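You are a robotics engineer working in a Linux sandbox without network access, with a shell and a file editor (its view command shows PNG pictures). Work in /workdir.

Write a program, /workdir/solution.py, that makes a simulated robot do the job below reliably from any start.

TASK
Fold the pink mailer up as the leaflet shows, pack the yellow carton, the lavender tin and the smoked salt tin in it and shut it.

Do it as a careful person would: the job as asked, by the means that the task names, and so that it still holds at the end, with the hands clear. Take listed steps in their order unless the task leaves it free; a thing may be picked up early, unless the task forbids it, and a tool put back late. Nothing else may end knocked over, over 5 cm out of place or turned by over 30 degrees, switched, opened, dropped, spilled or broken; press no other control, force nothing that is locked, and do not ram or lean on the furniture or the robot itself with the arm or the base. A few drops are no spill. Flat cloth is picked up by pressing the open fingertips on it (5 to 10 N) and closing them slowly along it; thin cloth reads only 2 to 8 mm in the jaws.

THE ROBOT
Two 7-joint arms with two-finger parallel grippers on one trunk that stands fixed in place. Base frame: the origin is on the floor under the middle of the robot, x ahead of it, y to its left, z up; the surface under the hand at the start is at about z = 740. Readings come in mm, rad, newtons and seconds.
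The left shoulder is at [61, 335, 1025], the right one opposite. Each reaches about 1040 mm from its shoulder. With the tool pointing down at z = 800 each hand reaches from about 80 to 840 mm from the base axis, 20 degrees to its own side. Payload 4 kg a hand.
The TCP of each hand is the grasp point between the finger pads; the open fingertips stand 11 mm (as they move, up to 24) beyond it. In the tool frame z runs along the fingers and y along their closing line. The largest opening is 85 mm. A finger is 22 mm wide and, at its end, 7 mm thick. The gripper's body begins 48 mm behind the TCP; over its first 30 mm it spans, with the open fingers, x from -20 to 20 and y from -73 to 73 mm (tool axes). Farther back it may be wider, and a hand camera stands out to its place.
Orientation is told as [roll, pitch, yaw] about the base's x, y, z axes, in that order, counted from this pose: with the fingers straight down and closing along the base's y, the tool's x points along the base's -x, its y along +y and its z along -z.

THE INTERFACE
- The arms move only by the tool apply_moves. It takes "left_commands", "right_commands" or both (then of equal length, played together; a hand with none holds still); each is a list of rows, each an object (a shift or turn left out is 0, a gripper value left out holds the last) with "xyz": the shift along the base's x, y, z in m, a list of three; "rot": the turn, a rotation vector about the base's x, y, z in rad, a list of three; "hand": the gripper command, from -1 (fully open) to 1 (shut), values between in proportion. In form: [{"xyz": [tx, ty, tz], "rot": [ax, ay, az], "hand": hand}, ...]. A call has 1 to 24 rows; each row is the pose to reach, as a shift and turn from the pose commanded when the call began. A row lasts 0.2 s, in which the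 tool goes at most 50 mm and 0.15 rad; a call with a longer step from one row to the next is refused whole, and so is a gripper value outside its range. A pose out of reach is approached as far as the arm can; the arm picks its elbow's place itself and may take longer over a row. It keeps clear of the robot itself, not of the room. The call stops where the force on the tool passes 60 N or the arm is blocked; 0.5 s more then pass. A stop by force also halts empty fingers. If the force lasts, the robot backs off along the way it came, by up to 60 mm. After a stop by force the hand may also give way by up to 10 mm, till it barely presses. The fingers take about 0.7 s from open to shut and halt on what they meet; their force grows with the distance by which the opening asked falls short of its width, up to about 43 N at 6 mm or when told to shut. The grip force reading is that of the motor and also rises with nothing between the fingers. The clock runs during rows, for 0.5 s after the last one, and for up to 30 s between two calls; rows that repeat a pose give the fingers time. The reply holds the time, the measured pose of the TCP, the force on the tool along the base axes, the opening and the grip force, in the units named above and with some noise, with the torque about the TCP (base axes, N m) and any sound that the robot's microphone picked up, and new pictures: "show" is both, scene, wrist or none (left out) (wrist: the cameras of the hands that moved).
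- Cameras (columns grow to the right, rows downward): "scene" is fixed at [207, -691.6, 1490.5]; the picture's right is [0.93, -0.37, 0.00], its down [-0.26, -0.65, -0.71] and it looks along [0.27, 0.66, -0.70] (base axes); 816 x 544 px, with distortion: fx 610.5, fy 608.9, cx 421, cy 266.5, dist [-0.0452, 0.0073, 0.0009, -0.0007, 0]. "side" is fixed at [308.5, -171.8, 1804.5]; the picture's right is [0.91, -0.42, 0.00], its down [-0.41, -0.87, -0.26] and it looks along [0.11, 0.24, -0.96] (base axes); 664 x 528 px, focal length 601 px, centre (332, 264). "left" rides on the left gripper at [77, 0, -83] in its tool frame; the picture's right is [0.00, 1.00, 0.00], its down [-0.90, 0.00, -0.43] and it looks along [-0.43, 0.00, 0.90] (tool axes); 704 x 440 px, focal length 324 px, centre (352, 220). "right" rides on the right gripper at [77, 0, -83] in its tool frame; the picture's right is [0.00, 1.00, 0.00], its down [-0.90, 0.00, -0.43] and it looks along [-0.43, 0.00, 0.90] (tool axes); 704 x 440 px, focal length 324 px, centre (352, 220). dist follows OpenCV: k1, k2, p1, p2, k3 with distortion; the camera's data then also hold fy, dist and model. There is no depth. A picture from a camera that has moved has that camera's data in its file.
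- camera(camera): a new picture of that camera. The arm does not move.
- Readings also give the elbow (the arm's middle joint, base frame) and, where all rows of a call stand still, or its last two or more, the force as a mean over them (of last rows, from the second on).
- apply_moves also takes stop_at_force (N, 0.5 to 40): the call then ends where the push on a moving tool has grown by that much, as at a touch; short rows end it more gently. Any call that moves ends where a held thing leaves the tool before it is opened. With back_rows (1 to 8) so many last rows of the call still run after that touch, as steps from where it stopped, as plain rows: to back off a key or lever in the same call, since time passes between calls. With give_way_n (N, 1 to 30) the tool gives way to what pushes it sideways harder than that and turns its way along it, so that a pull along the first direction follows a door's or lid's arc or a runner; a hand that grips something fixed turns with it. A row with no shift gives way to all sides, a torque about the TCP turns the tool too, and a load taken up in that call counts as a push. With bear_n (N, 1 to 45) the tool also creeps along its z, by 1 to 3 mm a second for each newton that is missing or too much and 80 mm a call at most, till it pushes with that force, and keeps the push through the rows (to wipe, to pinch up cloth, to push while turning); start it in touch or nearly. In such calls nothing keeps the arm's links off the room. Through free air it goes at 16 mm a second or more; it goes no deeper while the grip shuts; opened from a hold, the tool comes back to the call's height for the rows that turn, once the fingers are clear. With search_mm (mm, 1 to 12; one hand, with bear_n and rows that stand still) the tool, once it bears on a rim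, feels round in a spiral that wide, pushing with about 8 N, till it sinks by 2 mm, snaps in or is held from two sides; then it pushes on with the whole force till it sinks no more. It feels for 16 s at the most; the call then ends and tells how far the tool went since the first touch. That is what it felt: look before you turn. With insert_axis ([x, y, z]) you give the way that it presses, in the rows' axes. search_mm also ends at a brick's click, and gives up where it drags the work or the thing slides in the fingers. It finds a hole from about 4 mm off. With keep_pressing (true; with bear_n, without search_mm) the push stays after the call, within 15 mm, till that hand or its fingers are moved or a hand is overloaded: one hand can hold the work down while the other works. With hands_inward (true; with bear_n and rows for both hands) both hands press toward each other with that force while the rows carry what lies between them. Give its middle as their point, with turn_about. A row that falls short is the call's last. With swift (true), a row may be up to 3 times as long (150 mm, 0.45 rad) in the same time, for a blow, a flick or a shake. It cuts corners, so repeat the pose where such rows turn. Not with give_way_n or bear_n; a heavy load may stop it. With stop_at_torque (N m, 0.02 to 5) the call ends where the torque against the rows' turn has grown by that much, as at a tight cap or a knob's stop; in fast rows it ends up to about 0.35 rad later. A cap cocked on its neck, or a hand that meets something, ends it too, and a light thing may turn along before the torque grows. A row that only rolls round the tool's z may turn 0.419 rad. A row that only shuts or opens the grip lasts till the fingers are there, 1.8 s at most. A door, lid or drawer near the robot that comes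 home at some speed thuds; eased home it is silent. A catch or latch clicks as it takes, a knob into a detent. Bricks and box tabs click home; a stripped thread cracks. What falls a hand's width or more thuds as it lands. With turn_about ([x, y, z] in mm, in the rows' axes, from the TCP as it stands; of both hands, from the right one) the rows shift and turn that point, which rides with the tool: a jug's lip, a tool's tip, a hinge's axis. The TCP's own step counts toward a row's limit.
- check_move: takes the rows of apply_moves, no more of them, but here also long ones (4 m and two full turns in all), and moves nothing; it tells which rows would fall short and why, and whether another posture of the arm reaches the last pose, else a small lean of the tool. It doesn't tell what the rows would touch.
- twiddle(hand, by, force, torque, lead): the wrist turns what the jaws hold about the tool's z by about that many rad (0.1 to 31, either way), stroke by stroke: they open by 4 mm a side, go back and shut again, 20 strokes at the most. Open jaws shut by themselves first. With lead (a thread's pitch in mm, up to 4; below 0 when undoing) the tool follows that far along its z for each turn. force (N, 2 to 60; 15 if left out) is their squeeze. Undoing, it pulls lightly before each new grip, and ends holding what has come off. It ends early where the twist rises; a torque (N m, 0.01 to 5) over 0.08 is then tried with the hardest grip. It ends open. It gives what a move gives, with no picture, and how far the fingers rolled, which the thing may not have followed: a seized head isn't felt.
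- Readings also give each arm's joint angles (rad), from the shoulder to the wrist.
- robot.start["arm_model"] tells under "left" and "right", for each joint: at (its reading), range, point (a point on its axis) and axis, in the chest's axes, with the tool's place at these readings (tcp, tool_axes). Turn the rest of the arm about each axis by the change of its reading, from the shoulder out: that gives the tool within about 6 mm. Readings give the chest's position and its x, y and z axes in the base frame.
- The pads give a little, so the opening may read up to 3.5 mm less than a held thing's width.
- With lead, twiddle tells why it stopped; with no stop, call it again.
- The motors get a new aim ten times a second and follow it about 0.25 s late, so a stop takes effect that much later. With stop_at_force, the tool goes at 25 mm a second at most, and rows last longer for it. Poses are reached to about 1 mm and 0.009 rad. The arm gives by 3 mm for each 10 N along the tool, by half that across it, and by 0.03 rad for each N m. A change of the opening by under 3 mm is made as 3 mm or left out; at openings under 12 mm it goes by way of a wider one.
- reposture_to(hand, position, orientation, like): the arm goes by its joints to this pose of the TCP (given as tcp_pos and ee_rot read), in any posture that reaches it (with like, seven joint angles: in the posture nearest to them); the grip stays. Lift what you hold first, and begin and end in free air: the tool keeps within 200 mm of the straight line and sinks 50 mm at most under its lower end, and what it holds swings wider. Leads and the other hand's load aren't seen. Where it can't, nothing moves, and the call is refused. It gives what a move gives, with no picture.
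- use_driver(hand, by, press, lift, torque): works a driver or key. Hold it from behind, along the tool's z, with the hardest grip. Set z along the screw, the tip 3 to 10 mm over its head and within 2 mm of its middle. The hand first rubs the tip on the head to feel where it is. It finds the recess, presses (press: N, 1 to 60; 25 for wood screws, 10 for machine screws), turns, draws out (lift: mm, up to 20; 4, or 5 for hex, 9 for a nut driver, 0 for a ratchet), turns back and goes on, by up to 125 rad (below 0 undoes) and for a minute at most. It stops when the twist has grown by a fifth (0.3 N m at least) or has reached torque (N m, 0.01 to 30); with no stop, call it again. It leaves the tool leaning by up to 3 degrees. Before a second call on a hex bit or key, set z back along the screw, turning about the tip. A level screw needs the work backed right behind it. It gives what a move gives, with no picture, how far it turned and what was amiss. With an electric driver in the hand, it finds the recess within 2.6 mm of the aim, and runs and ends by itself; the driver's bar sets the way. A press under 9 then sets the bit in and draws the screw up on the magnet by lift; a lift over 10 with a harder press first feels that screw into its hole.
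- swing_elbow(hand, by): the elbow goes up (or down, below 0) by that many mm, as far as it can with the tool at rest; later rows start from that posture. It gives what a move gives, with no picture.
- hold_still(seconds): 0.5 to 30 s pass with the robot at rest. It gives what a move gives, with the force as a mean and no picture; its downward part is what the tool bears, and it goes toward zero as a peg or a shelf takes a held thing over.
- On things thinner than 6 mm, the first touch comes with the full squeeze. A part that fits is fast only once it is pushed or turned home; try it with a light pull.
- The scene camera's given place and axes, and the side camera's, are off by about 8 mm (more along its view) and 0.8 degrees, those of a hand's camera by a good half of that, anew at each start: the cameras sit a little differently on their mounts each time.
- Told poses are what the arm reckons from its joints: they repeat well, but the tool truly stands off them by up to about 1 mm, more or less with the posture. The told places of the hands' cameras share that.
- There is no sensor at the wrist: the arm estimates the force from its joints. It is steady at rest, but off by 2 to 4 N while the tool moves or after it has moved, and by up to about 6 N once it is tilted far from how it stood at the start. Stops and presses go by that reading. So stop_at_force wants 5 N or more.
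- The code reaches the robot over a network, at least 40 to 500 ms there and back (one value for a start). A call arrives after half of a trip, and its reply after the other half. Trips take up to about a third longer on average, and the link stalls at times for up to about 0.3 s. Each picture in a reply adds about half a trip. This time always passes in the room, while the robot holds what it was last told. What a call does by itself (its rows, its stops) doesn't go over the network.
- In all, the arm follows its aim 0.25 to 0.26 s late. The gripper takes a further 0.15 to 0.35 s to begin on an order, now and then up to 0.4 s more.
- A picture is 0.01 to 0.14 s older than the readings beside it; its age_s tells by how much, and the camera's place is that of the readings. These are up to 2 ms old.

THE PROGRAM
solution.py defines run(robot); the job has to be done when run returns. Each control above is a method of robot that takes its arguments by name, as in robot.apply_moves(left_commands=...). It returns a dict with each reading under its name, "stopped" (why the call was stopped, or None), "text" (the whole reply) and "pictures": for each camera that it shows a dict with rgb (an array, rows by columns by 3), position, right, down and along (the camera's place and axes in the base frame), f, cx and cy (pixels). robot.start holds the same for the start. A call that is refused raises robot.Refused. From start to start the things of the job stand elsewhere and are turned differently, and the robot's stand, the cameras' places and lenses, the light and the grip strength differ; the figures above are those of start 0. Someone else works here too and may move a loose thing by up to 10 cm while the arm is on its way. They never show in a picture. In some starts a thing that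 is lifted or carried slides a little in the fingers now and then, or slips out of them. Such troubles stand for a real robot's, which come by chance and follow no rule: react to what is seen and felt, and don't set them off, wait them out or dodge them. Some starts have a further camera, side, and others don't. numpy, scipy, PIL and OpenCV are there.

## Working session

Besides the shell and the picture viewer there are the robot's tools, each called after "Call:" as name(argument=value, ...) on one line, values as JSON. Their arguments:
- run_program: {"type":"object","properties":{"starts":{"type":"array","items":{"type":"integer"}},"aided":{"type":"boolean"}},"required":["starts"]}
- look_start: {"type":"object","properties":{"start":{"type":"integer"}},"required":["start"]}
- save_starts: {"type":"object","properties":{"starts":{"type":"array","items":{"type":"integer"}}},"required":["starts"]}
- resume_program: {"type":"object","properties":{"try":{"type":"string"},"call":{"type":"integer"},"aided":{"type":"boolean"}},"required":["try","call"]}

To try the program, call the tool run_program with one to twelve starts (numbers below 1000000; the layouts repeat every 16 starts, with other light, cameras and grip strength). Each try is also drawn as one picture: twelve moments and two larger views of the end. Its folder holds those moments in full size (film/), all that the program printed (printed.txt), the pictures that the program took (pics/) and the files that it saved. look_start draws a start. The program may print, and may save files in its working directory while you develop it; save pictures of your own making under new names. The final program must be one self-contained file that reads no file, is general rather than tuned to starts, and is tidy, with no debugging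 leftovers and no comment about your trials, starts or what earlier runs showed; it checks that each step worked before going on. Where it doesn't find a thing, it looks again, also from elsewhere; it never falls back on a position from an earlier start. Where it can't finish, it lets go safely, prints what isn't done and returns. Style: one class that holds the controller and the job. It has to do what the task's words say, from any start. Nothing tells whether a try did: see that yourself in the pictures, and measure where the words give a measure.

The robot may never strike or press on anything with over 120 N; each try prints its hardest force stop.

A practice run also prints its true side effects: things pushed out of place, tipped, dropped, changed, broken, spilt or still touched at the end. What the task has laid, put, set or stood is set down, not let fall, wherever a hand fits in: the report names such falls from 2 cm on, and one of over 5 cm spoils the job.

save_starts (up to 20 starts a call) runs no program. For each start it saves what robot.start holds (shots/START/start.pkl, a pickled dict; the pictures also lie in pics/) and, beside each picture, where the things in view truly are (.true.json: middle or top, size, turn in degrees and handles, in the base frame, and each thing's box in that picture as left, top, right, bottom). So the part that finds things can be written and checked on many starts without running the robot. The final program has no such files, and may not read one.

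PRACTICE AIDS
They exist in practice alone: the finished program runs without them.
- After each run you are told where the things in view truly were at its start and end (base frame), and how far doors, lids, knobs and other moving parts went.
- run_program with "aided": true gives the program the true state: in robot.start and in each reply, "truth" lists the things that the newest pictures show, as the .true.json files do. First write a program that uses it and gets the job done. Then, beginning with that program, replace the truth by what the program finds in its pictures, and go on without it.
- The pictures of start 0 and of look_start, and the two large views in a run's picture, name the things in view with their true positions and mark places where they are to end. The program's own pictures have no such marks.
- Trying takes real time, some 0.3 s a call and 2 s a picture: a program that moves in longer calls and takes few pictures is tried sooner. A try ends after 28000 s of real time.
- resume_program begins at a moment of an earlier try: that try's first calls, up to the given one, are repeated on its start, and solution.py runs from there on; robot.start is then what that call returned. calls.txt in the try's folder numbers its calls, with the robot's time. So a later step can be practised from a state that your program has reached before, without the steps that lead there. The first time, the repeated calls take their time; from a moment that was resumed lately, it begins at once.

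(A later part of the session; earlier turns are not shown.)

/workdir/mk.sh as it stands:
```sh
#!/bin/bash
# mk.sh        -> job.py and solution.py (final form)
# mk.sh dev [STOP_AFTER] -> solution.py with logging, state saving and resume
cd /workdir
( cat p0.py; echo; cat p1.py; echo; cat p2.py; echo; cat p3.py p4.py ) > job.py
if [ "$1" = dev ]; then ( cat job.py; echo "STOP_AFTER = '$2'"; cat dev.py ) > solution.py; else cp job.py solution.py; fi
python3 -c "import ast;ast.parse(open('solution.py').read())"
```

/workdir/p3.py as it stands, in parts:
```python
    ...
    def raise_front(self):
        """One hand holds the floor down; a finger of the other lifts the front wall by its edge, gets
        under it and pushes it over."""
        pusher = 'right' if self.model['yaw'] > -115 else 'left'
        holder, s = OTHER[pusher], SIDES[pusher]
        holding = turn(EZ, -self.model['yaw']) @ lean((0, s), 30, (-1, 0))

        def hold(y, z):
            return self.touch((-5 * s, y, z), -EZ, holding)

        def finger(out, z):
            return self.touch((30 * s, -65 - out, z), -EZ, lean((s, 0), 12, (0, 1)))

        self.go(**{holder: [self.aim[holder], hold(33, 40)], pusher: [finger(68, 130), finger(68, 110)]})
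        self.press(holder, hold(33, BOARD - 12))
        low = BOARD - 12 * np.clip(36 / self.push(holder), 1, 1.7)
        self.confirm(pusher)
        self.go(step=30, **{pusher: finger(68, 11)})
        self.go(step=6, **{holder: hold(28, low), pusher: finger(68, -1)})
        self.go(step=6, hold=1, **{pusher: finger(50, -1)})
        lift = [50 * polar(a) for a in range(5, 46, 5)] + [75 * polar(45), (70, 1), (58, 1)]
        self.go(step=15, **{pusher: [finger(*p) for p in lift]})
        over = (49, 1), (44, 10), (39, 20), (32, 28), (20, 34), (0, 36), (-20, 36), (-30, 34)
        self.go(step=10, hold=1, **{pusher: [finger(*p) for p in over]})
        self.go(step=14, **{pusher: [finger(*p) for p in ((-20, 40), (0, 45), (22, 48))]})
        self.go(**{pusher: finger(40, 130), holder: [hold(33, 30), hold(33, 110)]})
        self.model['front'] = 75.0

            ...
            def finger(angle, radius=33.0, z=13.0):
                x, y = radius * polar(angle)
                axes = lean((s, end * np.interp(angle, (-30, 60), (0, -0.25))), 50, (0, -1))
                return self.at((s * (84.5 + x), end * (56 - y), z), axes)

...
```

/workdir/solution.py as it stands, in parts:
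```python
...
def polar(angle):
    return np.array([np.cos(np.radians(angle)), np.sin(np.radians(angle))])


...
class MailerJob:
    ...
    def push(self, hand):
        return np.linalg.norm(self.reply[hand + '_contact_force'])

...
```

```bash
cd /workdir && cat p0.py p2.py
```

```text
"""Fold the pink mailer, pack the yellow carton and the two tins in it and shut it.

Lengths are in mm, angles in degrees.  Fingertip places are told in the mailer's frame: the origin is
on the table under the middle of its floor, X runs to the right along the front wall, Y toward the
back wall and the lid, Z up.  The mailer is followed with a model of hinged panels that is fitted to
the pictures of the hand cameras.
"""
import re
from contextlib import suppress

import cv2
import numpy as np
from scipy.spatial.transform import Rotation

TABLE = 740.0
BOARD = 3.0
EX, EY, EZ = np.eye(3)
TOOL_DOWN = np.diag([-1.0, 1.0, -1.0])
SIDES = {'left': -1, 'right': 1}
OTHER = {'left': 'right', 'right': 'left'}
SHOULDER = {hand: np.array([60.0, -330.0 * s, 1025.0]) for hand, s in SIDES.items()}
POSE = ('x', 'y', 'yaw')
ITEMS = ('yellow carton', 'lavender tin', 'smoked salt tin')
EAR_FOLDED = 72.0
# How far a hand camera may sit off its mount (shift, turn) and the hand off its told place (shift).
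MOUNT = {(hand, k): spread for hand in SIDES for k, spread in enumerate([5] * 3 + [0.5] * 3 + [0.6] * 3)}


def unit(v):
    v = np.asarray(v, float)
    return v / np.linalg.norm(v)


def turn(axis, angle):
    """Rotation matrix about a unit axis."""
    return cv2.Rodrigues(np.asarray(axis, float) * np.radians(angle))[0]


def polar(angle):
    return np.array([np.cos(np.radians(angle)), np.sin(np.radians(angle))])


def wrap(angle, period=360.0):
    return (angle + period / 2) % period - period / 2


def tip_length(opening):
    """How far the fingertips stand beyond the TCP at this opening."""
    return np.sqrt(57.5 ** 2 - (opening / 2 - 5.7) ** 2) - 33.4


def lean(toward, angle, camera):
    """Tool axes with the wrist leaning toward one level direction and the camera facing another."""
    z = -np.array([*(unit(toward) * polar(angle)[1]), polar(angle)[0]])
    x = np.array([*camera, 0.0])
    x = unit(x - z * (x @ z))
    return np.column_stack([x, np.cross(z, x), z])


def upright(camera):
    """Tool axes with the fingers straight down and the camera facing a level direction."""
    return lean((1, 0), 0, camera)


def split_axes(axes, side):
    """Tool axes as a tilt (two values) and a heading of the camera that stays within the wrist's travel."""
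    across = np.cross(-EZ, axes[:, 2])
    tilt = across * np.arctan2(np.linalg.norm(across), -axes[2, 2]) / max(np.linalg.norm(across), 1e-9)
    camera = cv2.Rodrigues(-tilt)[0] @ axes[:, 0]
    heading = np.degrees(np.arctan2(camera[1], camera[0]))
    return np.array([*np.degrees(tilt[:2]), wrap(heading - 45 * side) + 45 * side])


def join_axes(angles):
    return cv2.Rodrigues(np.radians([*angles[:2], 0]))[0] @ turn(EZ, angles[2] + 180) @ TOOL_DOWN


def side_point(side, outer, top, inner, along):
    """A point on the outside of an inner side wall, this far from its fold, at these three fold angles."""
    x, z = ((88, 1.5) + 61 * polar(outer) + 6.5 * polar(outer + top) + along * polar(outer + top + inner)
            + 1.5 * polar(outer + top + inner - 90))
    return np.array([side * x, 0, z])


def lid_point(lid, along, tuck=0.0, down=0.0):
    """Y and Z of a point on the outside of the lid or, with tuck and down, of its tuck flap."""
    return (54, 62.5) + along * polar(90 + lid) + down * polar(90 + lid + tuck) + 1.5 * polar(lid + tuck)


def blank_panels():
    """The flat blank: name -> (parent, point on the hinge, hinge axis, convex outline)."""
    panels = {
        'floor': (None, (0, 0), (1, 0), [(-88, -54), (88, -54), (88, 54), (-88, 54)]),
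        'front': ('floor', (0, -54), (-1, 0), [(-85, -115), (85, -115), (85, -54), (-85, -54)]),
        'back': ('floor', (0, 54), (1, 0), [(-85, 54), (85, 54), (85, 115), (-85, 115)]),
        'lid': ('back', (0, 115), (1, 0), [(-77.5, 115), (77.5, 115), (77.5, 219.5), (-77.5, 219.5)]),
        'tuck': ('lid', (0, 219.5), (1, 0), [(-72.5, 219.5), (72.5, 219.5), (72.5, 258), (66.3, 268.6), (55.5, 274.5),
                                             (-55.5, 274.5), (-66.3, 268.6), (-72.5, 258)])}
    for side, s in SIDES.items():
        for name, parent, outline in (
                ('front ear', 'front', [(85, -113), (109.5, -112), (135, -97), (135, -57.5), (85, -57.5)]),
                ('back ear', 'back', [(85, 57.5), (135, 57.5), (135, 97), (109.5, 112), (85, 113)]),
                ('outer', 'floor', [(88, -55.5), (149.2, -55.5), (149.2, 55.5), (88, 55.5)]),
                ('top', side + ' outer', [(149.2, -51.3), (156, -51.3), (156, 51.3), (149.2, 51.3)]),
                ('inner', side + ' top', [(156, -51.3), (215.5, -48.7), (215.5, 48.7), (156, 51.3)]),
                ('wing', 'lid', [(77.5, 117), (90, 120), (101, 126.7), (111.3, 137), (121.5, 150), (129.3, 162),
                                 (129.3, 195.3), (77.5, 213.3)])):
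            panels[side + ' ' + name] = (parent, (s * outline[0][0], 0), (0, -s),
                                         [(s * x, y) for x, y in outline][::s])
    return {name: (parent, np.array([*point, BOARD / 2]), np.array([*axis, 0.0]), np.array(outline, float))
            for name, (parent, point, axis, outline) in panels.items()}


PANELS = blank_panels()
FOLDS = tuple(PANELS)[1:]


def panel_shapes():
    """Per panel its corners, its bounding planes and which of these are pink (faces and folds, but not
    cut edges); and points along all edges as rows of panel index, place and direction."""
    corners = np.zeros((len(PANELS), 16, 3))
    planes = np.zeros((len(PANELS), 10, 4), np.float32)
    pink = np.ones((len(PANELS), 10), bool)
    samples = []
    for i, (name, (_, _, _, outline)) in enumerate(PANELS.items()):
        hinges = [(point[:2], axis[:2]) for child, (parent, point, axis, _) in PANELS.items()
                  if parent and name in (child, parent)]
        corners[i] = [(*outline[k % len(outline)], z) for k in range(8) for z in (0, BOARD)]
        planes[i] = (0, 0, -1, 0)
        planes[i, 9] = (0, 0, 1, BOARD)
        for k, (a, b) in enumerate(zip(outline, np.roll(outline, -1, 0))):
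            along = unit(b - a)
            normal = np.array([along[1], -along[0]])
            planes[i, k] = (*normal, 0, normal @ a)
            pink[i, k] = any(abs(normal @ axis) < 0.01 and abs(normal @ (a - point)) < 1 for point, axis in hinges)
            count = int(np.linalg.norm(b - a) / 7) + 1
            samples += [(i, *(a + (b - a) * (j + 0.5) / count), z, *along, 0)
                        for j in range(count) for z in (0, BOARD)]
    return corners, planes, pink, np.array(samples)


CORNERS, PLANES, PLANE_IS_PINK, EDGE_POINTS = panel_shapes()


def panel_frames(model):
    """Rotations and shifts that take the panels from the flat blank to their places in the base frame."""
    frames = {'floor': (turn(EZ, model['yaw']), np.array([model['x'], model['y'], TABLE]))}
    for name in FOLDS:
        parent, point, axis, _ = PANELS[name]
        rot, shift = frames[parent]
        fold = turn(axis, model[name])
        frames[name] = rot @ fold, shift + rot @ (point - fold @ point)
    return np.array([f[0] for f in frames.values()]), np.array([f[1] for f in frames.values()])


def panel_corners(model):
    rots, shifts = panel_frames(model)
    return CORNERS @ rots.transpose(0, 2, 1) + shifts[:, None]


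def cast_rays(origin, rays, frames):
    """Where each ray first meets the mailer, in ray lengths, and whether it is pink there."""
    rots, shifts = frames
    normals = PLANES[..., :3] @ rots.transpose(0, 2, 1)
    room = (PLANES[..., 3] - np.einsum('pkj,pj->pk', normals, origin - shifts)).astype(np.float32)
    slope = normals.astype(np.float32) @ rays.T.astype(np.float32) + np.float32(1e-9)
    reach = room[..., None] / slope
    entry = np.where(slope < 0, reach, -np.inf)
    first = entry.max(1)
    first[(first <= 0) | (first > np.where(slope > 0, reach, np.inf).min(1))] = np.inf
    panel, ray = first.argmin(0), np.arange(len(rays))
    depth = first[panel, ray]
    return depth, np.isfinite(depth) & PLANE_IS_PINK[panel, entry[panel, :, ray].argmax(1)]


def clip_convex(points, heights):
    """Points that span the part of a convex body above a plane, from its points' heights over that plane."""
    above = heights > 0
    share = heights[above, None] / (heights[above, None] - heights[~above])
    cuts = points[above, None] + share[..., None] * (points[~above] - points[above, None])
    return np.vstack([points[above], cuts.reshape(-1, 3)])


def rectangle(length, width):
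    return np.array([(-1, -1), (1, -1), (1, 1), (-1, 1)]) * (length / 2, width / 2)


CIRCLE = np.array([polar(a) for a in range(0, 360, 10)])
# Per thing: outlines from above, height, period of its yaw, ranges of log(red / green) and log(blue / green).
THINGS = {
    'blank': ([panel[3] for panel in PANELS.values()], BOARD, 360, (0.16, 1.2), (-0.3, 0.2)),
    'tray': ([rectangle(150, 260)], 8, 180, (0.4, 1.3), (-1.6, -0.33)),
    'yellow carton': ([rectangle(80, 36)], 22, 180, (-0.03, 0.33), (-3.0, -0.55)),
    'lavender tin': ([CIRCLE * 23.5], 25, 1, (0.22, 1.2), (0.2, 2.0)),
    'smoked salt tin': ([CIRCLE * 23.5], 25, 1, (-2.0, -0.09), (-1.0, 0.1))}


    def ground(self, place):
        """Height of what an item stands on at this place: the mailer's floor, the tray or the table."""
        if self.in_mailer(place):
            return TABLE + BOARD
        return TABLE + (4 if self.tray_gap(place[:2]) < 0 else 0)

    def in_mailer(self, place):
        return bool((abs(self.to_mailer(place)) < (80, 52)).all())

    def to_mailer(self, place):
        return (np.asarray(place)[:2] - (self.model['x'], self.model['y'])) @ turn(EZ, self.model['yaw'])[:2, :2]

    def tray_gap(self, points):
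        """Least distance of level points from the tray's rim, below 0 within it."""
        outside = abs((np.atleast_2d(points) - self.tray[:2]) @ turn(EZ, self.tray[2])[:2, :2]) - (75, 130)
        return (np.linalg.norm(np.maximum(outside, 0), axis=1) + np.minimum(outside.max(1), 0)).min()

    def fit_mailer(self, views, model, folds):
        """The model fitted to the views, and how well it suits them (0 to 1); folds gives the ranges of the
        folds that may have changed a lot."""
        for rough in (True, False, False) if folds else (True,):
            for name in sorted(folds, key=FOLDS.index):
                model = self.scan_fold(views, model, name, *folds[name])
            if rough:
                model = self.match_silhouette(views, model, dict(x=6, y=6, yaw=2), 3)[0]
            model = self.match_edges(views, model, dict(x=20, y=20, yaw=8, **dict.fromkeys(sorted(self.loose), 5)))
        support = self.edge_support(views, model)[1]
        return model, support.sum() / max(len(support), 60)

    def look(self, *hands, folds=None):
        """Brings the model up to date with new pictures; False if they don't show the mailer as expected."""
        self.loose |= set(folds or ())
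        views = [self.picture(hand) for hand in hands]
        model, support = self.fit_mailer(views, self.model, folds or {})
        if support < 0.7:
            wide = {name: (self.model[name] - 42, self.model[name] + 42) for name in self.loose}
            model, support = max((model, support), self.fit_mailer(views, self.model, {**wide, **(folds or {})}),
                                 key=lambda fit: fit[1])
        if support < 0.45:
            return False
        self.model = model
        return True

    def confirm(self, hand):
        """A last look by the hand that is about to work on the mailer."""
        before = self.model
        if not self.look(hand) or np.linalg.norm(self.to_mailer((before['x'], before['y']))) > 12:
            raise RuntimeError('the mailer is not where it was')

    def inspect(self, folds=None):
        """Looks at the mailer with both hands; if it has gone, finds it from higher up and looks again."""
        for height in (0, 230, 280):
            if height:
                self.go(**{hand: self.lookout(hand, height) for hand in SIDES}, hold=1)
                views = [self.picture(hand) for hand in SIDES] + self.room_pictures()
                starts = [{**self.model, 'x': self.model['x'] + x, 'y': self.model['y'] + y}
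                          for x in (-80, 0, 80) for y in (-80, 0, 80)]
                found = [self.match_silhouette(views, start, dict(x=24, y=24, yaw=12)) for start in starts]
                self.model = max(found, key=lambda f: f[1])[0]
            self.go(**{hand: self.lookout(hand) for hand in SIDES}, hold=1)
            self.keep_posture()
            self.resync()
            if self.look(*SIDES, folds=folds):
                return
        raise RuntimeError('the mailer cannot be made out')

    # ---------------------------------------------------------------- motion

    def take(self, reply):
        self.reply = {**self.reply, **reply}
        self.clicks += sum(line.count('click') for line in reply['text'].splitlines() if line.startswith('heard'))

    def tool_pose(self, hand):
        """The measured TCP and tool axes in the base frame."""
        offset = [self.model[hand, k] for k in (6, 7, 8)]
        return (np.array(self.reply[hand + '_tcp_pos']) + offset,
                Rotation.from_euler('xyz', self.reply[hand + '_ee_rot']).as_matrix() @ TOOL_DOWN)

    def resync(self, hands=SIDES):
        for hand in hands:
            self.aim[hand] = (*self.tool_pose(hand), self.aim[hand][2])

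    def gap(self, hand):
        return self.reply[hand + '_opening']

    def push(self, hand):
        return np.linalg.norm(self.reply[hand + '_contact_force'])

    @staticmethod
    def in_base(tip, axes, opening=0.0):
        """A waypoint (TCP, tool axes, opening) from the middle of the fingertips, its height over the table."""
        return np.array(tip, float) + TABLE * EZ - axes[:, 2] * tip_length(opening), axes, opening

    def at(self, tip, axes, opening=0.0):
        """A waypoint from fingertips and tool axes in the mailer's frame."""
        yaw = turn(EZ, self.model['yaw'])
        return self.in_base(yaw @ tip + (self.model['x'], self.model['y'], 0), yaw @ axes, opening)

    def touch(self, point, direction, axes, opening=0.0):
        """The waypoint at which the fingertip corner that leads in a direction is at a point."""
        corners = np.array([(x, s * (opening / 2 + y), z) for x in (-11, 11) for s in (-1, 1)
                            for y, z in ((4, 0), (13, -8))]) @ axes.T
        lead = corners @ direction
        return self.at(point - corners[lead > lead.max() - 0.05].mean(0), axes, opening)

    def lookout(self, hand, height=150):
        """The waypoint from which a hand's camera looks straight down on its half of the mailer."""
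        s, (x, y) = SIDES[hand], np.clip((self.model['x'], self.model['y']), (280, 60), (540, 380))
        return self.in_base((x - 15, y - 150 * s, height), lean((0, -s), 25, (0, s)), 30)

    def round_lid(self, waypoint):
        """The right hand's way to a waypoint; it passes the standing lid and its flat wing well to the side."""
        ends = self.aim['right'], waypoint
        x, y = np.transpose([self.to_mailer(end[0]) for end in ends])
        if y[0] * y[1] > 0 and x.min() > 150:
            return [waypoint]
        shifts = np.outer(np.maximum(260 - x, 0), turn(EZ, self.model['yaw']) @ EX)
        return [(tcp + shift, axes, opening) for (tcp, axes, opening), shift in zip(ends, shifts)] + [waypoint]

    @staticmethod
    def stretch(hand, waypoint):
        """Distance of the wrist from the shoulder at a waypoint."""
        return np.linalg.norm(waypoint[0] - 310 * waypoint[1][:, 2] - SHOULDER[hand])

    def plan_rows(self, ways, step):
        """Rows along the hands' waypoints, leg by leg in step with each other, and the leg of each row."""
        rows, legs = {hand: [] for hand in ways}, []
        for leg in range(max(map(len, ways.values()))):
            ends, count = {}, 1
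            for hand, way in ways.items():
                ends[hand] = [np.array([*tcp, *split_axes(axes, SIDES[hand]), opening]) for tcp, axes, opening
                              in ((rows[hand] or [self.aim[hand]])[-1], way[min(leg, len(way) - 1)])]
                turns = Rotation.from_matrix([join_axes(p[3:6]) for p in np.linspace(*ends[hand], 9)])
                swing = 8 * (turns[1:] * turns[:-1].inv()).magnitude().max()
                count = max(count, np.linalg.norm(ends[hand][1][:3] - ends[hand][0][:3]) / step, swing / 0.145)
            count = int(np.ceil(count - 1e-6))
            legs += [leg] * count
            for hand in ways:
                rows[hand] += [(p[:3], join_axes(p[3:6]), p[6]) for p in np.linspace(*ends[hand], count + 1)[1:]]
        return rows, legs

    def go(self, step=45.0, hold=0, feel=None, **ways):
        """Moves the hands (left=, right=) through a waypoint or a list of them, at step mm a row at most,
        and rests there for hold rows.  With feel, meeting that force on the way is an error."""
        ways = {hand: way if isinstance(way, list) else [way] for hand, way in ways.items()}
        rows, legs = self.plan_rows(ways, step)
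        legs += legs[-1:] * hold
        for first in range(0, len(legs), 24):
            chunk = {hand: (rows[hand] + rows[hand][-1:] * hold)[first:first + 24] for hand in ways}
            options = dict(stop_at_force=feel) if feel else {}
            self.take(self.robot.apply_moves(**options, **{hand + '_commands': [
                dict(xyz=((tcp - self.aim[hand][0]) / 1000).tolist(), hand=1 - round(float(opening), 1) / 42.5,
                     rot=Rotation.from_matrix(axes @ self.aim[hand][1].T).as_rotvec().tolist())
                for tcp, axes, opening in chunk[hand]] for hand in ways}))
            stopped = self.reply['stopped']
            row = re.search(r'row (\d+)', stopped or '')
            done = min(int(row.group(1)), len(legs) - first) if row else 0
            self.aim.update({hand: chunk[hand][done - 1] for hand in ways})
            rest = {hand: ways.get(hand, [self.aim[hand]]) for hand in SIDES}
            if stopped:
                self.resync()
                if self.load or 'left the tool' not in stopped:
                    raise RuntimeError(stopped)
                # Such a stop also comes when fingers leave the card they press on; it takes both hands' push.
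                leg = legs[max(first + done - 2, 0)]
                return self.go(step, hold, feel, **{hand: way[min(leg, len(way) - 1):] for hand, way in rest.items()})
            short = [hand for hand in ways if hand + ' hand out of reach' in self.reply['text'] and self.push(hand) < 8
                     and np.linalg.norm(self.tool_pose(hand)[0] - self.aim[hand][0]) > 2.5]
            self.resync(short)
            if short and first + 24 < len(legs):
                leg = legs[first + 24]
                return self.go(step, hold, feel, **{hand: way[min(leg, len(way) - 1):] for hand, way in ways.items()})

    def wait(self, seconds):
        self.take(self.robot.hold_still(seconds=seconds))

    def press(self, hand, waypoint, least=8.0):
        """Presses on the card with a holding hand and checks that it bears."""
        self.go(step=11, hold=1, **{hand: waypoint})
        if self.push(hand) < least:
            raise RuntimeError('the %s hand does not hold the mailer down' % hand)

    def bear_down(self, hand, way):
        """Presses on through waypoints, giving the creases time to yield wherever the push grows high."""
        for waypoint in way:
            for _ in range(4):
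                if self.push(hand) > 42:
                    self.wait(2)
            self.go(hold=1, **{hand: waypoint})

    def withdraw(self):
        """Puts a held item back, lets go, backs out along the fingers and lifts both hands over the mailer's sides."""
        self.resync()
        if self.load:
            (name, source), self.load = self.load, None
            tcp, axes, opening = self.aim['right']
            high = max(tcp[2], TABLE + 110)
            if self.gap('right') < opening + 3:
                self.items[name] = np.array([*tcp[:2], 0])
            else:
                with suppress(RuntimeError):
                    self.go(right=(np.array([*tcp[:2], high]), axes, opening), step=30)
                    self.go(right=self.round_lid((np.array([*source[0][:2], high]), *source[1:])), step=30)
                    self.go(right=(source[0] + 15 * EZ, *source[1:]), step=30)
                    self.go(right=source, step=6, hold=1)
        for hand in SIDES:
            for backing in (70, 0):
                self.resync()
                tcp, axes, opening = self.aim[hand]
                opening = min(max(opening, self.gap(hand)) + 16, 85)
                back = tcp - backing * axes[:, 2]
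                high = np.array([*back[:2], max(back[2], TABLE + 260)])
                with suppress(RuntimeError):
                    self.go(step=30, **{hand: [(point, axes, opening) for point in (tcp, tcp, tcp, back, high)]})
                    break
        with suppress(RuntimeError):
            self.go(**{hand: self.lookout(hand, 250) for hand in SIDES})
```

```bash
cd /workdir && python3 - <<'E'
s=open('p3.py').read()
s=s.replace("np.clip(36 / self.push(holder), 1, 1.7)","np.clip(27 / self.push(holder), 1, 1.7)")
s=s.replace("pusher: finger(68, -1)})","pusher: finger(68, 0)})")
s=s.replace("{pusher: finger(50, -1)}","{pusher: finger(53, 0)}")
s=s.replace("lift = [50 * polar(a)","lift = [53 * polar(a)")
open('p3.py','w').write(s)
E
cat e.py | head -80; ./mk.sh; diff old/final_v2.py solution.py; awk 'length>120' solution.py | wc -l; cat p1.py
```

```text
def run(robot):
    j = MailerJob(robot); j.survey()
    pusher = 'right' if j.model['yaw'] > -115 else 'left'; holder, s = OTHER[pusher], SIDES[pusher]
    V = [(5, 50, 36, -1), (5, 53, 36, -1), (8, 53, 36, 0), (5, 53, 27, 0), (0, 54, 36, 0)]
    V = V[int(robot.start['left_tcp_pos'][0]) % 5:] + V[:int(robot.start['left_tcp_pos'][0]) % 5]
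    res = {}
    for pre, r, force, z0 in V * 3:
        holding = turn(EZ, -j.model['yaw']) @ lean((0, s), 30, (-1, 0))
        hold = lambda y, z: j.touch((-5 * s, y, z), -EZ, holding)
        finger = lambda out, z: j.touch((30 * s, -65 - out, z), -EZ, lean((s, 0), 12, (0, 1)))
        def F(h): return np.round(turn(EZ, -j.model['yaw']) @ j.reply[h + '_contact_force']).astype(int).tolist()
        out = ''; stage = 0
        try:
            j.go(**{holder: [j.aim[holder], hold(33, 40)], pusher: [finger(68, 110)]})
            j.press(holder, hold(33, BOARD - 12)); low = BOARD - 12 * np.clip(force / j.push(holder), 1, 1.7); stage = 1
            j.look(pusher); m0 = dict(j.model)
            j.go(step=30, **{pusher: finger(68, 11)})
            j.go(step=6, **{holder: hold(33 - pre, low), pusher: finger(68, z0)}); stage = 2; p0 = j.tool_pose(holder)[0]
            j.go(step=6, hold=1, **{pusher: finger(r, z0)}); out += 'P%d ' % -F(pusher)[1]; stage = 3
            j.go(step=15, hold=1, **{pusher: [finger(*(r * polar(a))) for a in (5, 10, 15)]}); stage = 4
            out += 'd%.1f ' % np.linalg.norm(j.tool_pose(holder)[0] - p0)
            j.take(robot.camera(camera=pusher)); t = j.reply['truth']; t = t.get('things', t) if isinstance(t, dict) else t
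            out += 'w%s' % ''.join('%.0f' % x['now'] for x in t if x['name'].endswith('front wall'))
            j.go(step=15, **{pusher: [finger(*(r * polar(a))) for a in (8, 3)] + [finger(66, 5)]})
        except RuntimeError as e: out += ' STOP%d' % stage
        j.go(**{holder: hold(33, 40), pusher: finger(68, 110)}); j.look(pusher)
        res.setdefault((pre, r, force, z0), []).append(out)
    for k in sorted(res): print(k, ' | '.join(res[k]))
879c879
<         low = BOARD - 12 * np.clip(36 / self.push(holder), 1, 1.7)
---
>         low = BOARD - 12 * np.clip(27 / self.push(holder), 1, 1.7)
882,884c882,884
<         self.go(step=6, **{holder: hold(28, low), pusher: finger(68, -1)})
<         self.go(step=6, hold=1, **{pusher: finger(50, -1)})
<         lift = [50 * polar(a) for a in range(5, 46, 5)] + [75 * polar(45), (70, 1), (58, 1)]
---
>         self.go(step=6, **{holder: hold(28, low), pusher: finger(68, 0)})
>         self.go(step=6, hold=1, **{pusher: finger(53, 0)})
>         lift = [53 * polar(a) for a in range(5, 46, 5)] + [75 * polar(45), (70, 1), (58, 1)]
1050a1051,1052
>         if not self.clicks:
>             self.go(step=2, hold=1, **{hand: [self.side_grip(hand, 13, z, x=96) for z in (13, 6)]})
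0
class MailerJob:
    """Arm control, vision and the steps of the job."""

    def __init__(self, robot):
        self.robot = robot
        self.reply = robot.start
        self.room_cameras = [name for name in robot.start['pictures'] if name not in SIDES]
        self.model = dict.fromkeys(POSE + FOLDS + tuple(MOUNT), 0.0)
        self.loose = set()      # folds that are free to spring, and so are measured at each look
        self.locked = set()     # side walls that have clicked home
        self.load = None        # the item in the right hand, with the waypoint at which it was gripped
        self.tray = None        # place and yaw
        self.items = {}         # name -> last known place and yaw
        self.span = None        # x range of the table that the flat blank has shown to be free
        self.clicks = 0         # heard since the work on the present side wall began
        self.aim = {}           # hand -> commanded TCP, tool axes and opening
        for hand in SIDES:
            self.aim[hand] = (*self.tool_pose(hand), min(self.reply[hand + '_opening'], 85.0))

    # ---------------------------------------------------------------- vision

    def picture(self, name):
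        self.take(self.robot.camera(camera=name))
        return self.make_view(name, self.reply['pictures'][name])

    def room_pictures(self):
        return [self.picture(name) for name in self.room_cameras]

    def make_view(self, name, picture):
        """A picture with its white-balanced colours, how pink each pixel is and what the arms hide."""
        smooth = cv2.GaussianBlur(np.float32(picture['rgb']), (0, 0), 0.7)
        logs = np.log(smooth + 12)
        red, blue = logs[..., 0] - logs[..., 1], logs[..., 2] - logs[..., 1]
        grey = (abs(red) < 0.16) & (abs(blue) < 0.16) & (logs[..., 1] > 4.6)
        if grey.mean() > 0.03:
            red, blue = red - np.median(red[grey]), blue - np.median(blue[grey])
        pink = np.clip((red + 0.6 * np.minimum(blue, 0)) / 0.28, 0, 1)
        pink *= np.clip((blue + 0.42) / 0.12, 0, 1) * np.clip((0.3 - blue) / 0.12, 0, 1)
        view = dict(name=name, smooth=smooth, red=red, blue=blue, pink=pink,
                    position=np.array(picture['position'], float),
                    axes=np.array([picture['right'], picture['down'], picture['along']], float),
                    focal=picture['f'], centre=np.array([picture['cx'], picture['cy']], float))
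        hidden = np.zeros(pink.shape, np.uint8)
        position, axes = self.camera_pose(view, self.model)
        for part in self.arm_parts():
            shown = clip_convex(part, (part - position) @ axes[2] - 25)
            if len(shown):
                cv2.fillConvexPoly(hidden, cv2.convexHull(self.project(view, shown, self.model).astype(np.int32)), 1)
        view['hidden'] = cv2.dilate(hidden & (pink < 0.6), np.ones((7, 7))).astype(bool)
        vote = np.where(view['hidden'], 0, np.clip(4 * pink - 2, -1, 1)).astype(np.float32)
        view['votes'] = cv2.resize(vote, None, fx=0.25, fy=0.25, interpolation=cv2.INTER_AREA)
        return view

    def arm_parts(self):
        """Convex bodies, as points, that cover the grippers and the arms."""
        ball = np.array([(*(np.cos(b) * polar(a)), np.sin(b)) for a in range(0, 360, 45) for b in (-1.1, 0, 1.1)])
        parts = []
        for hand in SIDES:
            tcp, axes = self.tool_pose(hand)
            half = self.reply[hand + '_opening'] / 2
            tip = tip_length(2 * half) + 2
            pieces = [[(40, 96, -24, 24, -122, -84)], [(30, 75, -45, 45, -182, -134)], [(-58, 0, -20, 20, -126, -84)],
                      [(-22, 22, -64, 64, -85, -48)]]
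            for s in (-1, 1):
                pieces += [[(-13, 13, s * (half - 2), s * (half + 15), tip - 44, tip)],
                           [(-20, 20, s * (half - 2), s * (half + 30), tip - 52, tip - 40),
                            (-20, 20, s * 10, s * (64 + half / 4), -70, -55)]]
            parts += [tcp + np.array([(x, y, z) for box in piece for x in box[:2] for y in box[2:4] for z in box[4:]])
                      @ axes.T for piece in pieces]
            joints = tcp - 120 * axes[:, 2], tcp - 310 * axes[:, 2], self.reply[hand + '_elbow'], SHOULDER[hand]
            radii = (42, 56, 60, 62)
            parts += [np.vstack([ball * radii[k] + joints[k], ball * radii[k + 1] + joints[k + 1]]) for k in range(3)]
        return parts

    @staticmethod
    def camera_pose(view, model):
        """A camera's place and axes, set right by what the model knows of its mount."""
        if view['name'] not in SIDES:
            return view['position'], view['axes']
        mount = np.array([model[view['name'], k] for k in range(9)])
        return (view['position'] + mount[:3] @ view['axes'] + mount[6:],
                cv2.Rodrigues(np.radians(mount[3:6]))[0] @ view['axes'])

    def project(self, view, points, model):
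        position, axes = self.camera_pose(view, model)
        p = (points - position) @ axes.T
        return view['centre'] + view['focal'] * p[..., :2] / np.maximum(p[..., 2:], 10.0)

    def rays(self, view, pixels, model):
        """The camera's place, and rays through the pixels that are 1 long in the line of sight."""
        position, axes = self.camera_pose(view, model)
        flat = (np.atleast_2d(pixels) - view['centre']) / view['focal']
        return position, flat @ axes[:2] + axes[2]

    def sample(self, view, image, points):
        """An image's values where a two-dimensional array of points shows in it; 0 outside."""
        return cv2.remap(np.float32(image), np.float32(self.project(view, points, self.model)), None, cv2.INTER_LINEAR)

    def overlap(self, views, model):
        """How much more pink than not pink the model's silhouette covers."""
        corners, total = panel_corners(model), 0.0
        for view in views:
            mask = np.zeros(view['votes'].shape, np.uint8)
            for panel in (self.project(view, corners, model) - 1.5) * 4:
                cv2.fillConvexPoly(mask, cv2.convexHull(panel.astype(np.int32)), 1, cv2.LINE_8, 4)
            total += view['votes'][mask > 0].sum()
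        return total

    def match_silhouette(self, views, model, steps, rounds=4):
        """Pattern search for the best overlap; steps holds the first step of each free value."""
        best = self.overlap(views, model)
        for scale in 0.5 ** np.arange(rounds):
            for _ in range(12):
                before = best
                for key, step in steps.items():
                    for change in (step * scale, -step * scale):
                        trial = {**model, key: model[key] + change}
                        score = self.overlap(views, trial)
                        if score > best + 1:
                            model, best = trial, score
                            break
                if best == before:
                    break
        return model, best

    def find_edges(self, view, model, radius):
        """Edge points of the model that should show as a step from pink to not pink, each with the step
        found near it: rows of EDGE_POINTS, pixels found, outward normals, strengths and shifts."""
        frames = panel_frames(model)
        index = EDGE_POINTS[:, 0].astype(int)
        points = np.einsum('nij,nj->ni', frames[0][index], EDGE_POINTS[:, 1:4]) + frames[1][index]
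        pixels = self.project(view, points, model)
        along = self.project(view, points + np.einsum('nij,nj->ni', frames[0][index], EDGE_POINTS[:, 4:]), model)
        along -= pixels
        position, axes = self.camera_pose(view, model)
        depth = (points - position) @ axes[2]
        size = np.array(view['pink'].shape[::-1])
        rows = np.flatnonzero((depth > 40) & (pixels > 5).all(1) & (pixels < size - 6).all(1))
        rows = rows[~view['hidden'][tuple(pixels[rows].round().astype(int).T[::-1])]]
        rows = rows[cast_rays(*self.rays(view, pixels[rows], model), frames)[0] > depth[rows] - 0.5]
        along = along[rows] / np.maximum(np.linalg.norm(along[rows], axis=1, keepdims=True), 1e-6)
        normals = along[:, ::-1] * (1, -1)
        ahead, behind = (cast_rays(*self.rays(view, pixels[rows] + s * normals, model), frames)[1] for s in (2, -2))
        step = ahead != behind
        rows, along, normals = rows[step], along[step], (normals * np.where(behind, 1, -1)[:, None])[step]
        if not len(rows):
            return rows, along, normals, np.zeros(0), np.zeros(0)
        offsets = np.arange(-radius - 3.0, radius + 4.0)
        grid = pixels[rows, None] + offsets[:, None] * normals[:, None]
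        profile = sum(cv2.remap(view['pink'], np.float32(grid + s * along[:, None]), None, cv2.INTER_LINEAR,
                                borderMode=cv2.BORDER_REPLICATE) for s in (-2, 0, 2)) / 3
        fall = (profile[:, :-4] + profile[:, 1:-3] - profile[:, 3:-1] - profile[:, 4:]) / 2
        peak = (fall * np.exp(-(offsets[2:-2] / radius) ** 2 / 2))[:, 1:-1].argmax(1) + 1
        left, strength, right = (fall[np.arange(len(rows)), peak + k] for k in (-1, 0, 1))
        shift = offsets[peak + 2] + np.clip((right - left) / np.maximum(4 * strength - 2 * (left + right), 1e-3), -1, 1)
        return rows, pixels[rows] + shift[:, None] * normals, normals, strength, shift

    def edge_support(self, views, model, radius=4):
        """Which panel each expected edge point belongs to, and how well it was found (0 to 1)."""
        found = [self.find_edges(view, model, radius) for view in views]
        rows, strength, shift = (np.concatenate([f[k] for f in found]) for k in (0, 3, 4))
        return EDGE_POINTS[rows, 0], np.clip(strength / 0.35, 0, 1) * np.exp(-(shift / radius) ** 2)

    def match_edges(self, views, model, spread, radii=(12, 8, 5, 3, 3)):
        """Robust fit of the model to the edges; spread tells how far each free value may be off."""
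        keys = list(spread)
        start = np.array([model[key] for key in keys])
        weight = 1 / np.array([spread[key] for key in keys], float)
        for radius in radii:
            found = [self.find_edges(view, model, radius) for view in views]

            def misfit(trial):
                rots, shifts = panel_frames(trial)
                errors = []
                for view, (rows, pixels, normals, _, _) in zip(views, found):
                    index = EDGE_POINTS[rows, 0].astype(int)
                    points = np.einsum('nij,nj->ni', rots[index], EDGE_POINTS[rows, 1:4]) + shifts[index]
                    errors.append(((self.project(view, points, trial) - pixels) * normals).sum(1))
                return np.concatenate(errors)

            error = misfit(model)
            slopes = np.column_stack([(misfit({**model, key: model[key] + 0.05}) - error) / 0.05 for key in keys])
            trust = np.clip((np.concatenate([f[3] for f in found]) - 0.15) / 0.3, 0, 1) / 4
            now = np.array([model[key] for key in keys])
            change = np.zeros(len(keys))
            for width in np.array([1, 0.6, 0.4, 0.3, 0.3]) * radius:
                weighted = slopes.T * trust / (1 + ((error + slopes @ change) / width) ** 2) ** 2
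                change = -np.linalg.solve(weighted @ slopes + np.diag(weight ** 2),
                                          weighted @ error + weight ** 2 * (now - start))
            model = {**model, **dict(zip(keys, now + change))}
        return model

    def scan_fold(self, views, model, name, low, high):
        """The angle of one fold, within a range, that suits the edges and the silhouette best."""
        def score(angle):
            trial = {**model, name: angle}
            return (self.edge_support(views, trial, 6)[1] - 0.45).sum() + self.overlap(views, trial) / 40
        swing = abs(panel_corners({**model, name: model[name] + 1}) - panel_corners(model)).max()
        step = min(6 / swing, 7)
        best = max(np.arange(low, high + step / 2, step), key=score)
        return {**model, name: max(best + np.array([-1, 0, 1]) * step / 3, key=score)}

    def rough_place(self, views, name, near=None):
        """Place and yaw at which a thing's colour fills its outline best, seen from above, on the whole table
        or near a place; None if nowhere."""
        outlines, height, period, red, blue = THINGS[name]
        cell = 4.0
        low, high = ((60, -700), (1000, 760)) if near is None else (near[:2] - 220, near[:2] + 220)
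        x, y = np.meshgrid(np.arange(low[0], high[0], cell), np.arange(low[1], high[1], cell))
        level = np.dstack([x, y, np.full_like(x, TABLE + min(height, 18))])
        votes, seen = 0, 1e-3
        for view in views:
            mask = (red[0] < view['red']) & (view['red'] < red[1]) & (blue[0] < view['blue']) & (view['blue'] < blue[1])
            mask = cv2.morphologyEx(np.uint8(mask), cv2.MORPH_CLOSE, np.ones((3, 3)))
            if name != 'blank':
                for contour in cv2.findContours(mask, cv2.RETR_EXTERNAL, cv2.CHAIN_APPROX_SIMPLE)[0]:
                    cv2.fillConvexPoly(mask, cv2.convexHull(contour), 1)
            weight = self.sample(view, ~view['hidden'], level) * (3 if view['name'] in SIDES else 1)
            votes = votes + weight * (2.5 * self.sample(view, mask, level) - 0.5)
            seen = seen + weight
        votes = np.clip(votes / seen, -0.5, 1)
        half = int(max(np.linalg.norm(outline, axis=1).max() for outline in outlines) / cell) + 7
        best, best_score = None, 0.45
        for yaw in range(0, period, 5):
            inside = np.zeros((2 * half + 1, 2 * half + 1), np.float32)
            for outline in outlines:
                corners = outline @ turn(EZ, yaw)[:2, :2].T / cell + half
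                cv2.fillConvexPoly(inside, np.int32(corners.round()), 1)
            around = cv2.dilate(inside, np.ones((11, 11))) - cv2.dilate(inside, np.ones((3, 3)))
            scores = cv2.filter2D(votes, -1, inside / inside.sum() - around / around.sum(),
                                  borderType=cv2.BORDER_CONSTANT)
            at = np.unravel_index(scores.argmax(), scores.shape)
            if scores[at] > best_score:
                best, best_score = np.array([x[at], y[at], wrap(yaw)]), scores[at]
        return best

    def trace_top(self, view, name, rough):
        """Exact place and yaw of an item from the rim of its top face; None if that doesn't show clearly."""
        top = self.ground(rough) + THINGS[name][1]

        def rim(shape):
            """Points and normals of the rim; shape is the carton's yaw, or the radius of a tin or its label."""
            if 'tin' in name:
                return CIRCLE * shape, CIRCLE
            points = [((x, 18 * s), (0, s)) for x in range(-36, 37, 8) for s in (-1, 1)]
            points += [((40 * s, y), (s, 0)) for y in range(-14, 15, 4) for s in (-1, 1)]
            return (np.array(points) @ turn(EZ, shape)[:2, :2].T).transpose(1, 0, 2)

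        place, shape = rough[:2], 21.5 if 'tin' in name else rough[2]
        for step, count, gap in ((2.0, 8, 2.0), (0.8, 3, 1.2), (0.25, 3, 1.0)):
            steps = np.arange(-count, count + 1) * step
            places = place + np.array([(x, y) for x in steps for y in steps])
            trials = []
            for trial in np.unique(np.clip(shape + steps / 2, 19, 23.5)) if 'tin' in name else shape + steps * 2:
                points, normals = rim(trial)
                inner, outer = (np.insert(places[:, None] + points + s * normals, 2, top, axis=2) for s in (-gap, gap))
                change = self.sample(view, view['smooth'], inner) - self.sample(view, view['smooth'], outer)
                shown = self.sample(view, ~view['hidden'], outer) > 0.99
                contrast = np.sqrt(np.linalg.norm(change, axis=2)) * shown
                k = contrast.mean(1).argmax()
                trials.append((contrast[k].mean(), trial, places[k], (contrast[k] > 4).mean()))
            _, shape, place, clear = max(trials, key=lambda t: t[0])
        return np.array([*place, shape]) if clear > 0.7 else None
```

Call:
run_program(starts=[137,129,130,135,142,122,123,124,125,128,131,134], aided=false)

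```text
start 137: the program ran to its end; ended at 570 s after 281 calls; force stops 1, the hardest at 60 N; side effects: none; picture: runs/066_start137/film.png
truly, at the start (base frame, mm): pink mailer middle [312.0, 215.0, 741.0], turned -99.0 degrees; yellow carton middle [390.0, -310.0, 755.0], turned 2.0 degrees; pink mailer inside top [316.0, 214.0, 743.0], turned -99.0 degrees; lavender tin middle [384.0, -150.0, 756.0], turned 2.0 degrees; smoked salt tin middle [387.0, -230.0, 756.0], turned 2.0 degrees; orange prep tray middle [387.0, -232.0, 745.0], turned 2.0 degrees; pink mailer back wall middle [396.0, 202.0, 741.0], turned to -0.0 degrees (shut 90.0, open 0.0); pink mailer lid middle [477.0, 190.0, 741.0], turned to -0.0 degrees (shut 90.0, open 0.0); pink mailer right lid wing middle [463.0, 91.0, 741.0], turned to 0.0 degrees (shut 90.0, open 0.0); pink mailer right back ear middle [377.0, 95.0, 741.0], turned to 0.0 degrees (shut 90.0, open 0.0); napkin middle [576.0, -434.0, 757.0], its own corners [[554.0, -435.0, 740.0], [509.0, -507.0, 741.0], [603.0, -436.0, 741.0], [611.0, -310.0, 743.0]], 23% lying open; pink mailer tuck flap middle [556.0, 178.0, 741.0], turned to -0.0 degrees (shut 90.0, open 0.0); pink mailer left lid wing middle [493.0, 288.0, 741.0], turned to 0.0 degrees (shut 90.0, open 0.0); pink mailer left back ear middle [410.0, 310.0, 741.0], turned to 0.0 degrees (shut 90.0, open 0.0); pink mailer right outer wall middle [294.0, 97.0, 741.0], turned to -0.0 degrees (shut 90.0, open 0.0); pink mailer right wall top middle [289.0, 64.0, 741.0], turned to 0.0 degrees (shut 90.0, open 0.0)
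truly, at the end (base frame, mm): pink mailer middle [424.0, 233.0, 741.0], turned -91.0 degrees; yellow carton middle [401.0, 235.0, 754.0], turned 89.0 degrees; pink mailer inside top [428.0, 233.0, 743.0], turned -91.0 degrees; lavender tin middle [450.0, 280.0, 755.0], turned 8.0 degrees; smoked salt tin middle [447.0, 214.0, 755.0], turned 30.0 degrees; pink mailer right wall top middle [423.0, 148.0, 803.0], turned to 90.1 degrees (shut 90.0, open 0.0); pink mailer left wall top middle [425.0, 318.0, 802.0], turned to 92.7 degrees (shut 90.0, open 0.0); pink mailer right outer wall middle [423.0, 144.0, 772.0], turned to 89.5 degrees (shut 90.0, open 0.0); pink mailer right lid wing middle [424.0, 156.0, 778.0], turned to 89.0 degrees (shut 90.0, open 0.0); pink mailer left outer wall middle [425.0, 321.0, 772.0], turned to 89.6 degrees (shut 90.0, open 0.0); pink mailer left lid wing middle [426.0, 310.0, 778.0], turned to 89.0 degrees (shut 90.0, open 0.0); pink mailer left front ear middle [395.0, 318.0, 771.0], turned to 89.5 degrees (shut 90.0, open 0.0); pink mailer left inner wall middle [425.0, 314.0, 772.0], turned to 86.6 degrees (shut 90.0, open 0.0); pink mailer left back ear middle [455.0, 318.0, 770.0], turned to 89.5 degrees (shut 90.0, open 0.0); pink mailer lid middle [424.0, 233.0, 800.0], turned to 91.3 degrees (shut 90.0, open 0.0); pink mailer tuck flap middle [373.0, 234.0, 771.0], turned to 88.3 degrees (shut 90.0, open 0.0)
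truly, parts that move: pink mailer back wall turns from 90 (shut) to 0 (open) degrees: -0 at the start, -0.1 to 163.9 on the way, 91.2 at the end; pink mailer lid turns from 90 (shut) to 0 (open) degrees: -0 at the start, -2.5 to 91.3 on the way, 91.3 at the end; pink mailer right lid wing turns from 90 (shut) to 0 (open) degrees: 0 at the start, 0 to 164.9 on the way, 89 at the end; pink mailer right back ear turns from 90 (shut) to 0 (open) degrees: 0 at the start, -78.8 to 172 on the way, 89.5 at the end; pink mailer tuck flap turns from 90 (shut) to 0 (open) degrees: -0 at the start, -0 to 125.2 on the way, 88.3 at the end; pink mailer left lid wing turns from 90 (shut) to 0 (open) degrees: 0 at the start, 0 to 164 on the way, 89 at the end; pink mailer left back ear turns from 90 (shut) to 0 (open) degrees: 0 at the start, -78.8 to 157.8 on the way, 89.5 at the end; pink mailer right outer wall turns from 90 (shut) to 0 (open) degrees: -0 at the start, -0.1 to 90.5 on the way, 89.5 at the end
raising the front wall: stopped in row 4 (left hand): the force on the tool passed its limit at 60 N (the readings are from after the stop); the commanded pose is now the measured one
The mailer is folded, packed and shut.

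start 129: the program ran to its end; ended at 621 s after 281 calls; force stops 1, the hardest at 60 N; side effects: none; picture: runs/066_start129/film.png
truly, at the start (base frame, mm): pink mailer middle [446.0, 102.0, 741.0], turned -86.0 degrees; yellow carton middle [746.0, -187.0, 755.0], turned 111.0 degrees; pink mailer inside top [450.0, 102.0, 743.0], turned -86.0 degrees; lavender tin middle [596.0, -244.0, 756.0], turned 111.0 degrees; smoked salt tin middle [671.0, -215.0, 756.0], turned 111.0 degrees; pink mailer front wall middle [362.0, 95.0, 741.0], turned to 0.0 degrees (shut 90.0, open 0.0); pink mailer back wall middle [531.0, 108.0, 741.0], turned to -0.0 degrees (shut 90.0, open 0.0); pink mailer left outer wall middle [437.0, 220.0, 741.0], turned to -0.0 degrees (shut 90.0, open 0.0); pink mailer left front ear middle [355.0, 204.0, 741.0], turned to -0.0 degrees (shut 90.0, open 0.0); pink mailer left back ear middle [521.0, 216.0, 741.0], turned to 0.0 degrees (shut 90.0, open 0.0); pink mailer right outer wall middle [455.0, -17.0, 741.0], turned to -0.0 degrees (shut 90.0, open 0.0); pink mailer left wall top middle [435.0, 254.0, 741.0], turned to 0.0 degrees (shut 90.0, open 0.0); pink mailer right inner wall middle [460.0, -84.0, 741.0], turned to 0.0 degrees (shut 90.0, open 0.0); pink mailer right front ear middle [372.0, -13.0, 741.0], turned to -0.0 degrees (shut 90.0, open 0.0); pink mailer right back ear middle [537.0, 0.0, 741.0], turned to 0.0 degrees (shut 90.0, open 0.0); pink mailer right wall top middle [458.0, -51.0, 741.0], turned to 0.0 degrees (shut 90.0, open 0.0)
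truly, at the end (base frame, mm): pink mailer middle [423.0, 228.0, 741.0], turned -89.0 degrees; yellow carton middle [395.0, 227.0, 754.0], turned -90.0 degrees; pink mailer inside top [427.0, 228.0, 743.0], turned -89.0 degrees; smoked salt tin middle [445.0, 208.0, 755.0], turned 111.0 degrees; pink mailer left wall top middle [422.0, 313.0, 802.0], turned to 92.8 degrees (shut 90.0, open 0.0); pink mailer right wall top middle [423.0, 143.0, 803.0], turned to 90.3 degrees (shut 90.0, open 0.0); pink mailer left outer wall middle [422.0, 317.0, 772.0], turned to 89.6 degrees (shut 90.0, open 0.0); pink mailer left lid wing middle [423.0, 306.0, 778.0], turned to 89.0 degrees (shut 90.0, open 0.0); pink mailer right outer wall middle [424.0, 140.0, 772.0], turned to 89.5 degrees (shut 90.0, open 0.0); pink mailer right lid wing middle [424.0, 151.0, 778.0], turned to 89.0 degrees (shut 90.0, open 0.0); pink mailer left front ear middle [391.0, 313.0, 771.0], turned to 89.5 degrees (shut 90.0, open 0.0); pink mailer left inner wall middle [422.0, 310.0, 772.0], turned to 86.5 degrees (shut 90.0, open 0.0); pink mailer right front ear middle [393.0, 143.0, 771.0], turned to 89.5 degrees (shut 90.0, open 0.0); pink mailer right inner wall middle [423.0, 147.0, 773.0], turned to 89.1 degrees (shut 90.0, open 0.0); pink mailer left back ear middle [452.0, 314.0, 770.0], turned to 89.5 degrees (shut 90.0, open 0.0); pink mailer right back ear middle [453.0, 143.0, 770.0], turned to 89.5 degrees (shut 90.0, open 0.0)
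truly, parts that move: pink mailer front wall turns from 90 (shut) to 0 (open) degrees: 0 at the start, 0 to 160.3 on the way, 89.2 at the end; pink mailer back wall turns from 90 (shut) to 0 (open) degrees: -0 at the start, -0.1 to 163.7 on the way, 91.2 at the end; pink mailer left outer wall turns from 90 (shut) to 0 (open) degrees: -0 at the start, -0 to 90.4 on the way, 89.6 at the end; pink mailer left front ear turns from 90 (shut) to 0 (open) degrees: -0 at the start, -70.3 to 159.9 on the way, 89.5 at the end; pink mailer left back ear turns from 90 (shut) to 0 (open) degrees: 0 at the start, -78.8 to 157.6 on the way, 89.5 at the end; pink mailer right outer wall turns from 90 (shut) to 0 (open) degrees: -0 at the start, -0 to 90.5 on the way, 89.5 at the end; pink mailer left wall top turns from 90 (shut) to 0 (open) degrees: 0 at the start, -0.7 to 98.9 on the way, 92.8 at the end; pink mailer right inner wall turns from 90 (shut) to 0 (open) degrees: 0 at the start, 0 to 109 on the way, 89.1 at the end
raising the front wall: stopped in row 8 (left hand): the force on the tool passed its limit at 60 N (the readings are from after the stop); the commanded pose is now the measured one
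The mailer is folded, packed and shut.

start 130: the program ran to its end; ended at 570 s after 267 calls; force stops 0; side effects: none; picture: runs/066_start130/film.png
truly, at the start (base frame, mm): pink mailer middle [371.0, 316.0, 741.0], turned -135.0 degrees; yellow carton middle [416.0, -217.0, 755.0], turned 20.0 degrees; pink mailer inside top [373.0, 313.0, 743.0], turned -135.0 degrees; lavender tin middle [362.0, -67.0, 756.0], turned 20.0 degrees; smoked salt tin middle [389.0, -142.0, 756.0], turned 20.0 degrees; orange prep tray middle [389.0, -144.0, 745.0], turned 20.0 degrees; pink mailer left wall top middle [479.0, 424.0, 741.0], turned to 0.0 degrees (shut 90.0, open 0.0); pink mailer left outer wall middle [455.0, 400.0, 741.0], turned to -0.0 degrees (shut 90.0, open 0.0); pink mailer left inner wall middle [502.0, 448.0, 741.0], turned to 0.0 degrees (shut 90.0, open 0.0); pink mailer left back ear middle [506.0, 334.0, 741.0], turned to 0.0 degrees (shut 90.0, open 0.0); mailer leaflet middle [717.0, 320.0, 873.0], turned -80.0 degrees; pink mailer left front ear middle [389.0, 452.0, 741.0], turned to -0.0 degrees (shut 90.0, open 0.0); pink mailer left lid wing middle [559.0, 268.0, 741.0], turned to 0.0 degrees (shut 90.0, open 0.0); pink mailer back wall middle [430.0, 256.0, 741.0], turned to -0.0 degrees (shut 90.0, open 0.0); pink mailer front wall middle [311.0, 376.0, 741.0], turned to 0.0 degrees (shut 90.0, open 0.0); pink mailer lid middle [489.0, 198.0, 741.0], turned to -0.0 degrees (shut 90.0, open 0.0)
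truly, at the end (base frame, mm): pink mailer middle [426.0, 233.0, 741.0], turned -91.0 degrees; yellow carton middle [405.0, 234.0, 754.0], turned 89.0 degrees; pink mailer inside top [430.0, 233.0, 743.0], turned -91.0 degrees; lavender tin middle [450.0, 280.0, 755.0], turned 21.0 degrees; smoked salt tin middle [450.0, 214.0, 755.0], turned 19.0 degrees; pink mailer right wall top middle [425.0, 148.0, 803.0], turned to 90.2 degrees (shut 90.0, open 0.0); pink mailer left wall top middle [427.0, 319.0, 802.0], turned to 92.9 degrees (shut 90.0, open 0.0); pink mailer right outer wall middle [425.0, 145.0, 772.0], turned to 89.5 degrees (shut 90.0, open 0.0); pink mailer left outer wall middle [427.0, 322.0, 772.0], turned to 89.6 degrees (shut 90.0, open 0.0); pink mailer right lid wing middle [426.0, 156.0, 778.0], turned to 89.1 degrees (shut 90.0, open 0.0); pink mailer left lid wing middle [428.0, 311.0, 778.0], turned to 89.0 degrees (shut 90.0, open 0.0); pink mailer left front ear middle [396.0, 319.0, 771.0], turned to 89.5 degrees (shut 90.0, open 0.0); pink mailer right front ear middle [395.0, 149.0, 771.0], turned to 89.5 degrees (shut 90.0, open 0.0); pink mailer right inner wall middle [425.0, 152.0, 773.0], turned to 89.1 degrees (shut 90.0, open 0.0); pink mailer left inner wall middle [427.0, 315.0, 772.0], turned to 86.4 degrees (shut 90.0, open 0.0); pink mailer right back ear middle [455.0, 148.0, 770.0], turned to 89.5 degrees (shut 90.0, open 0.0)
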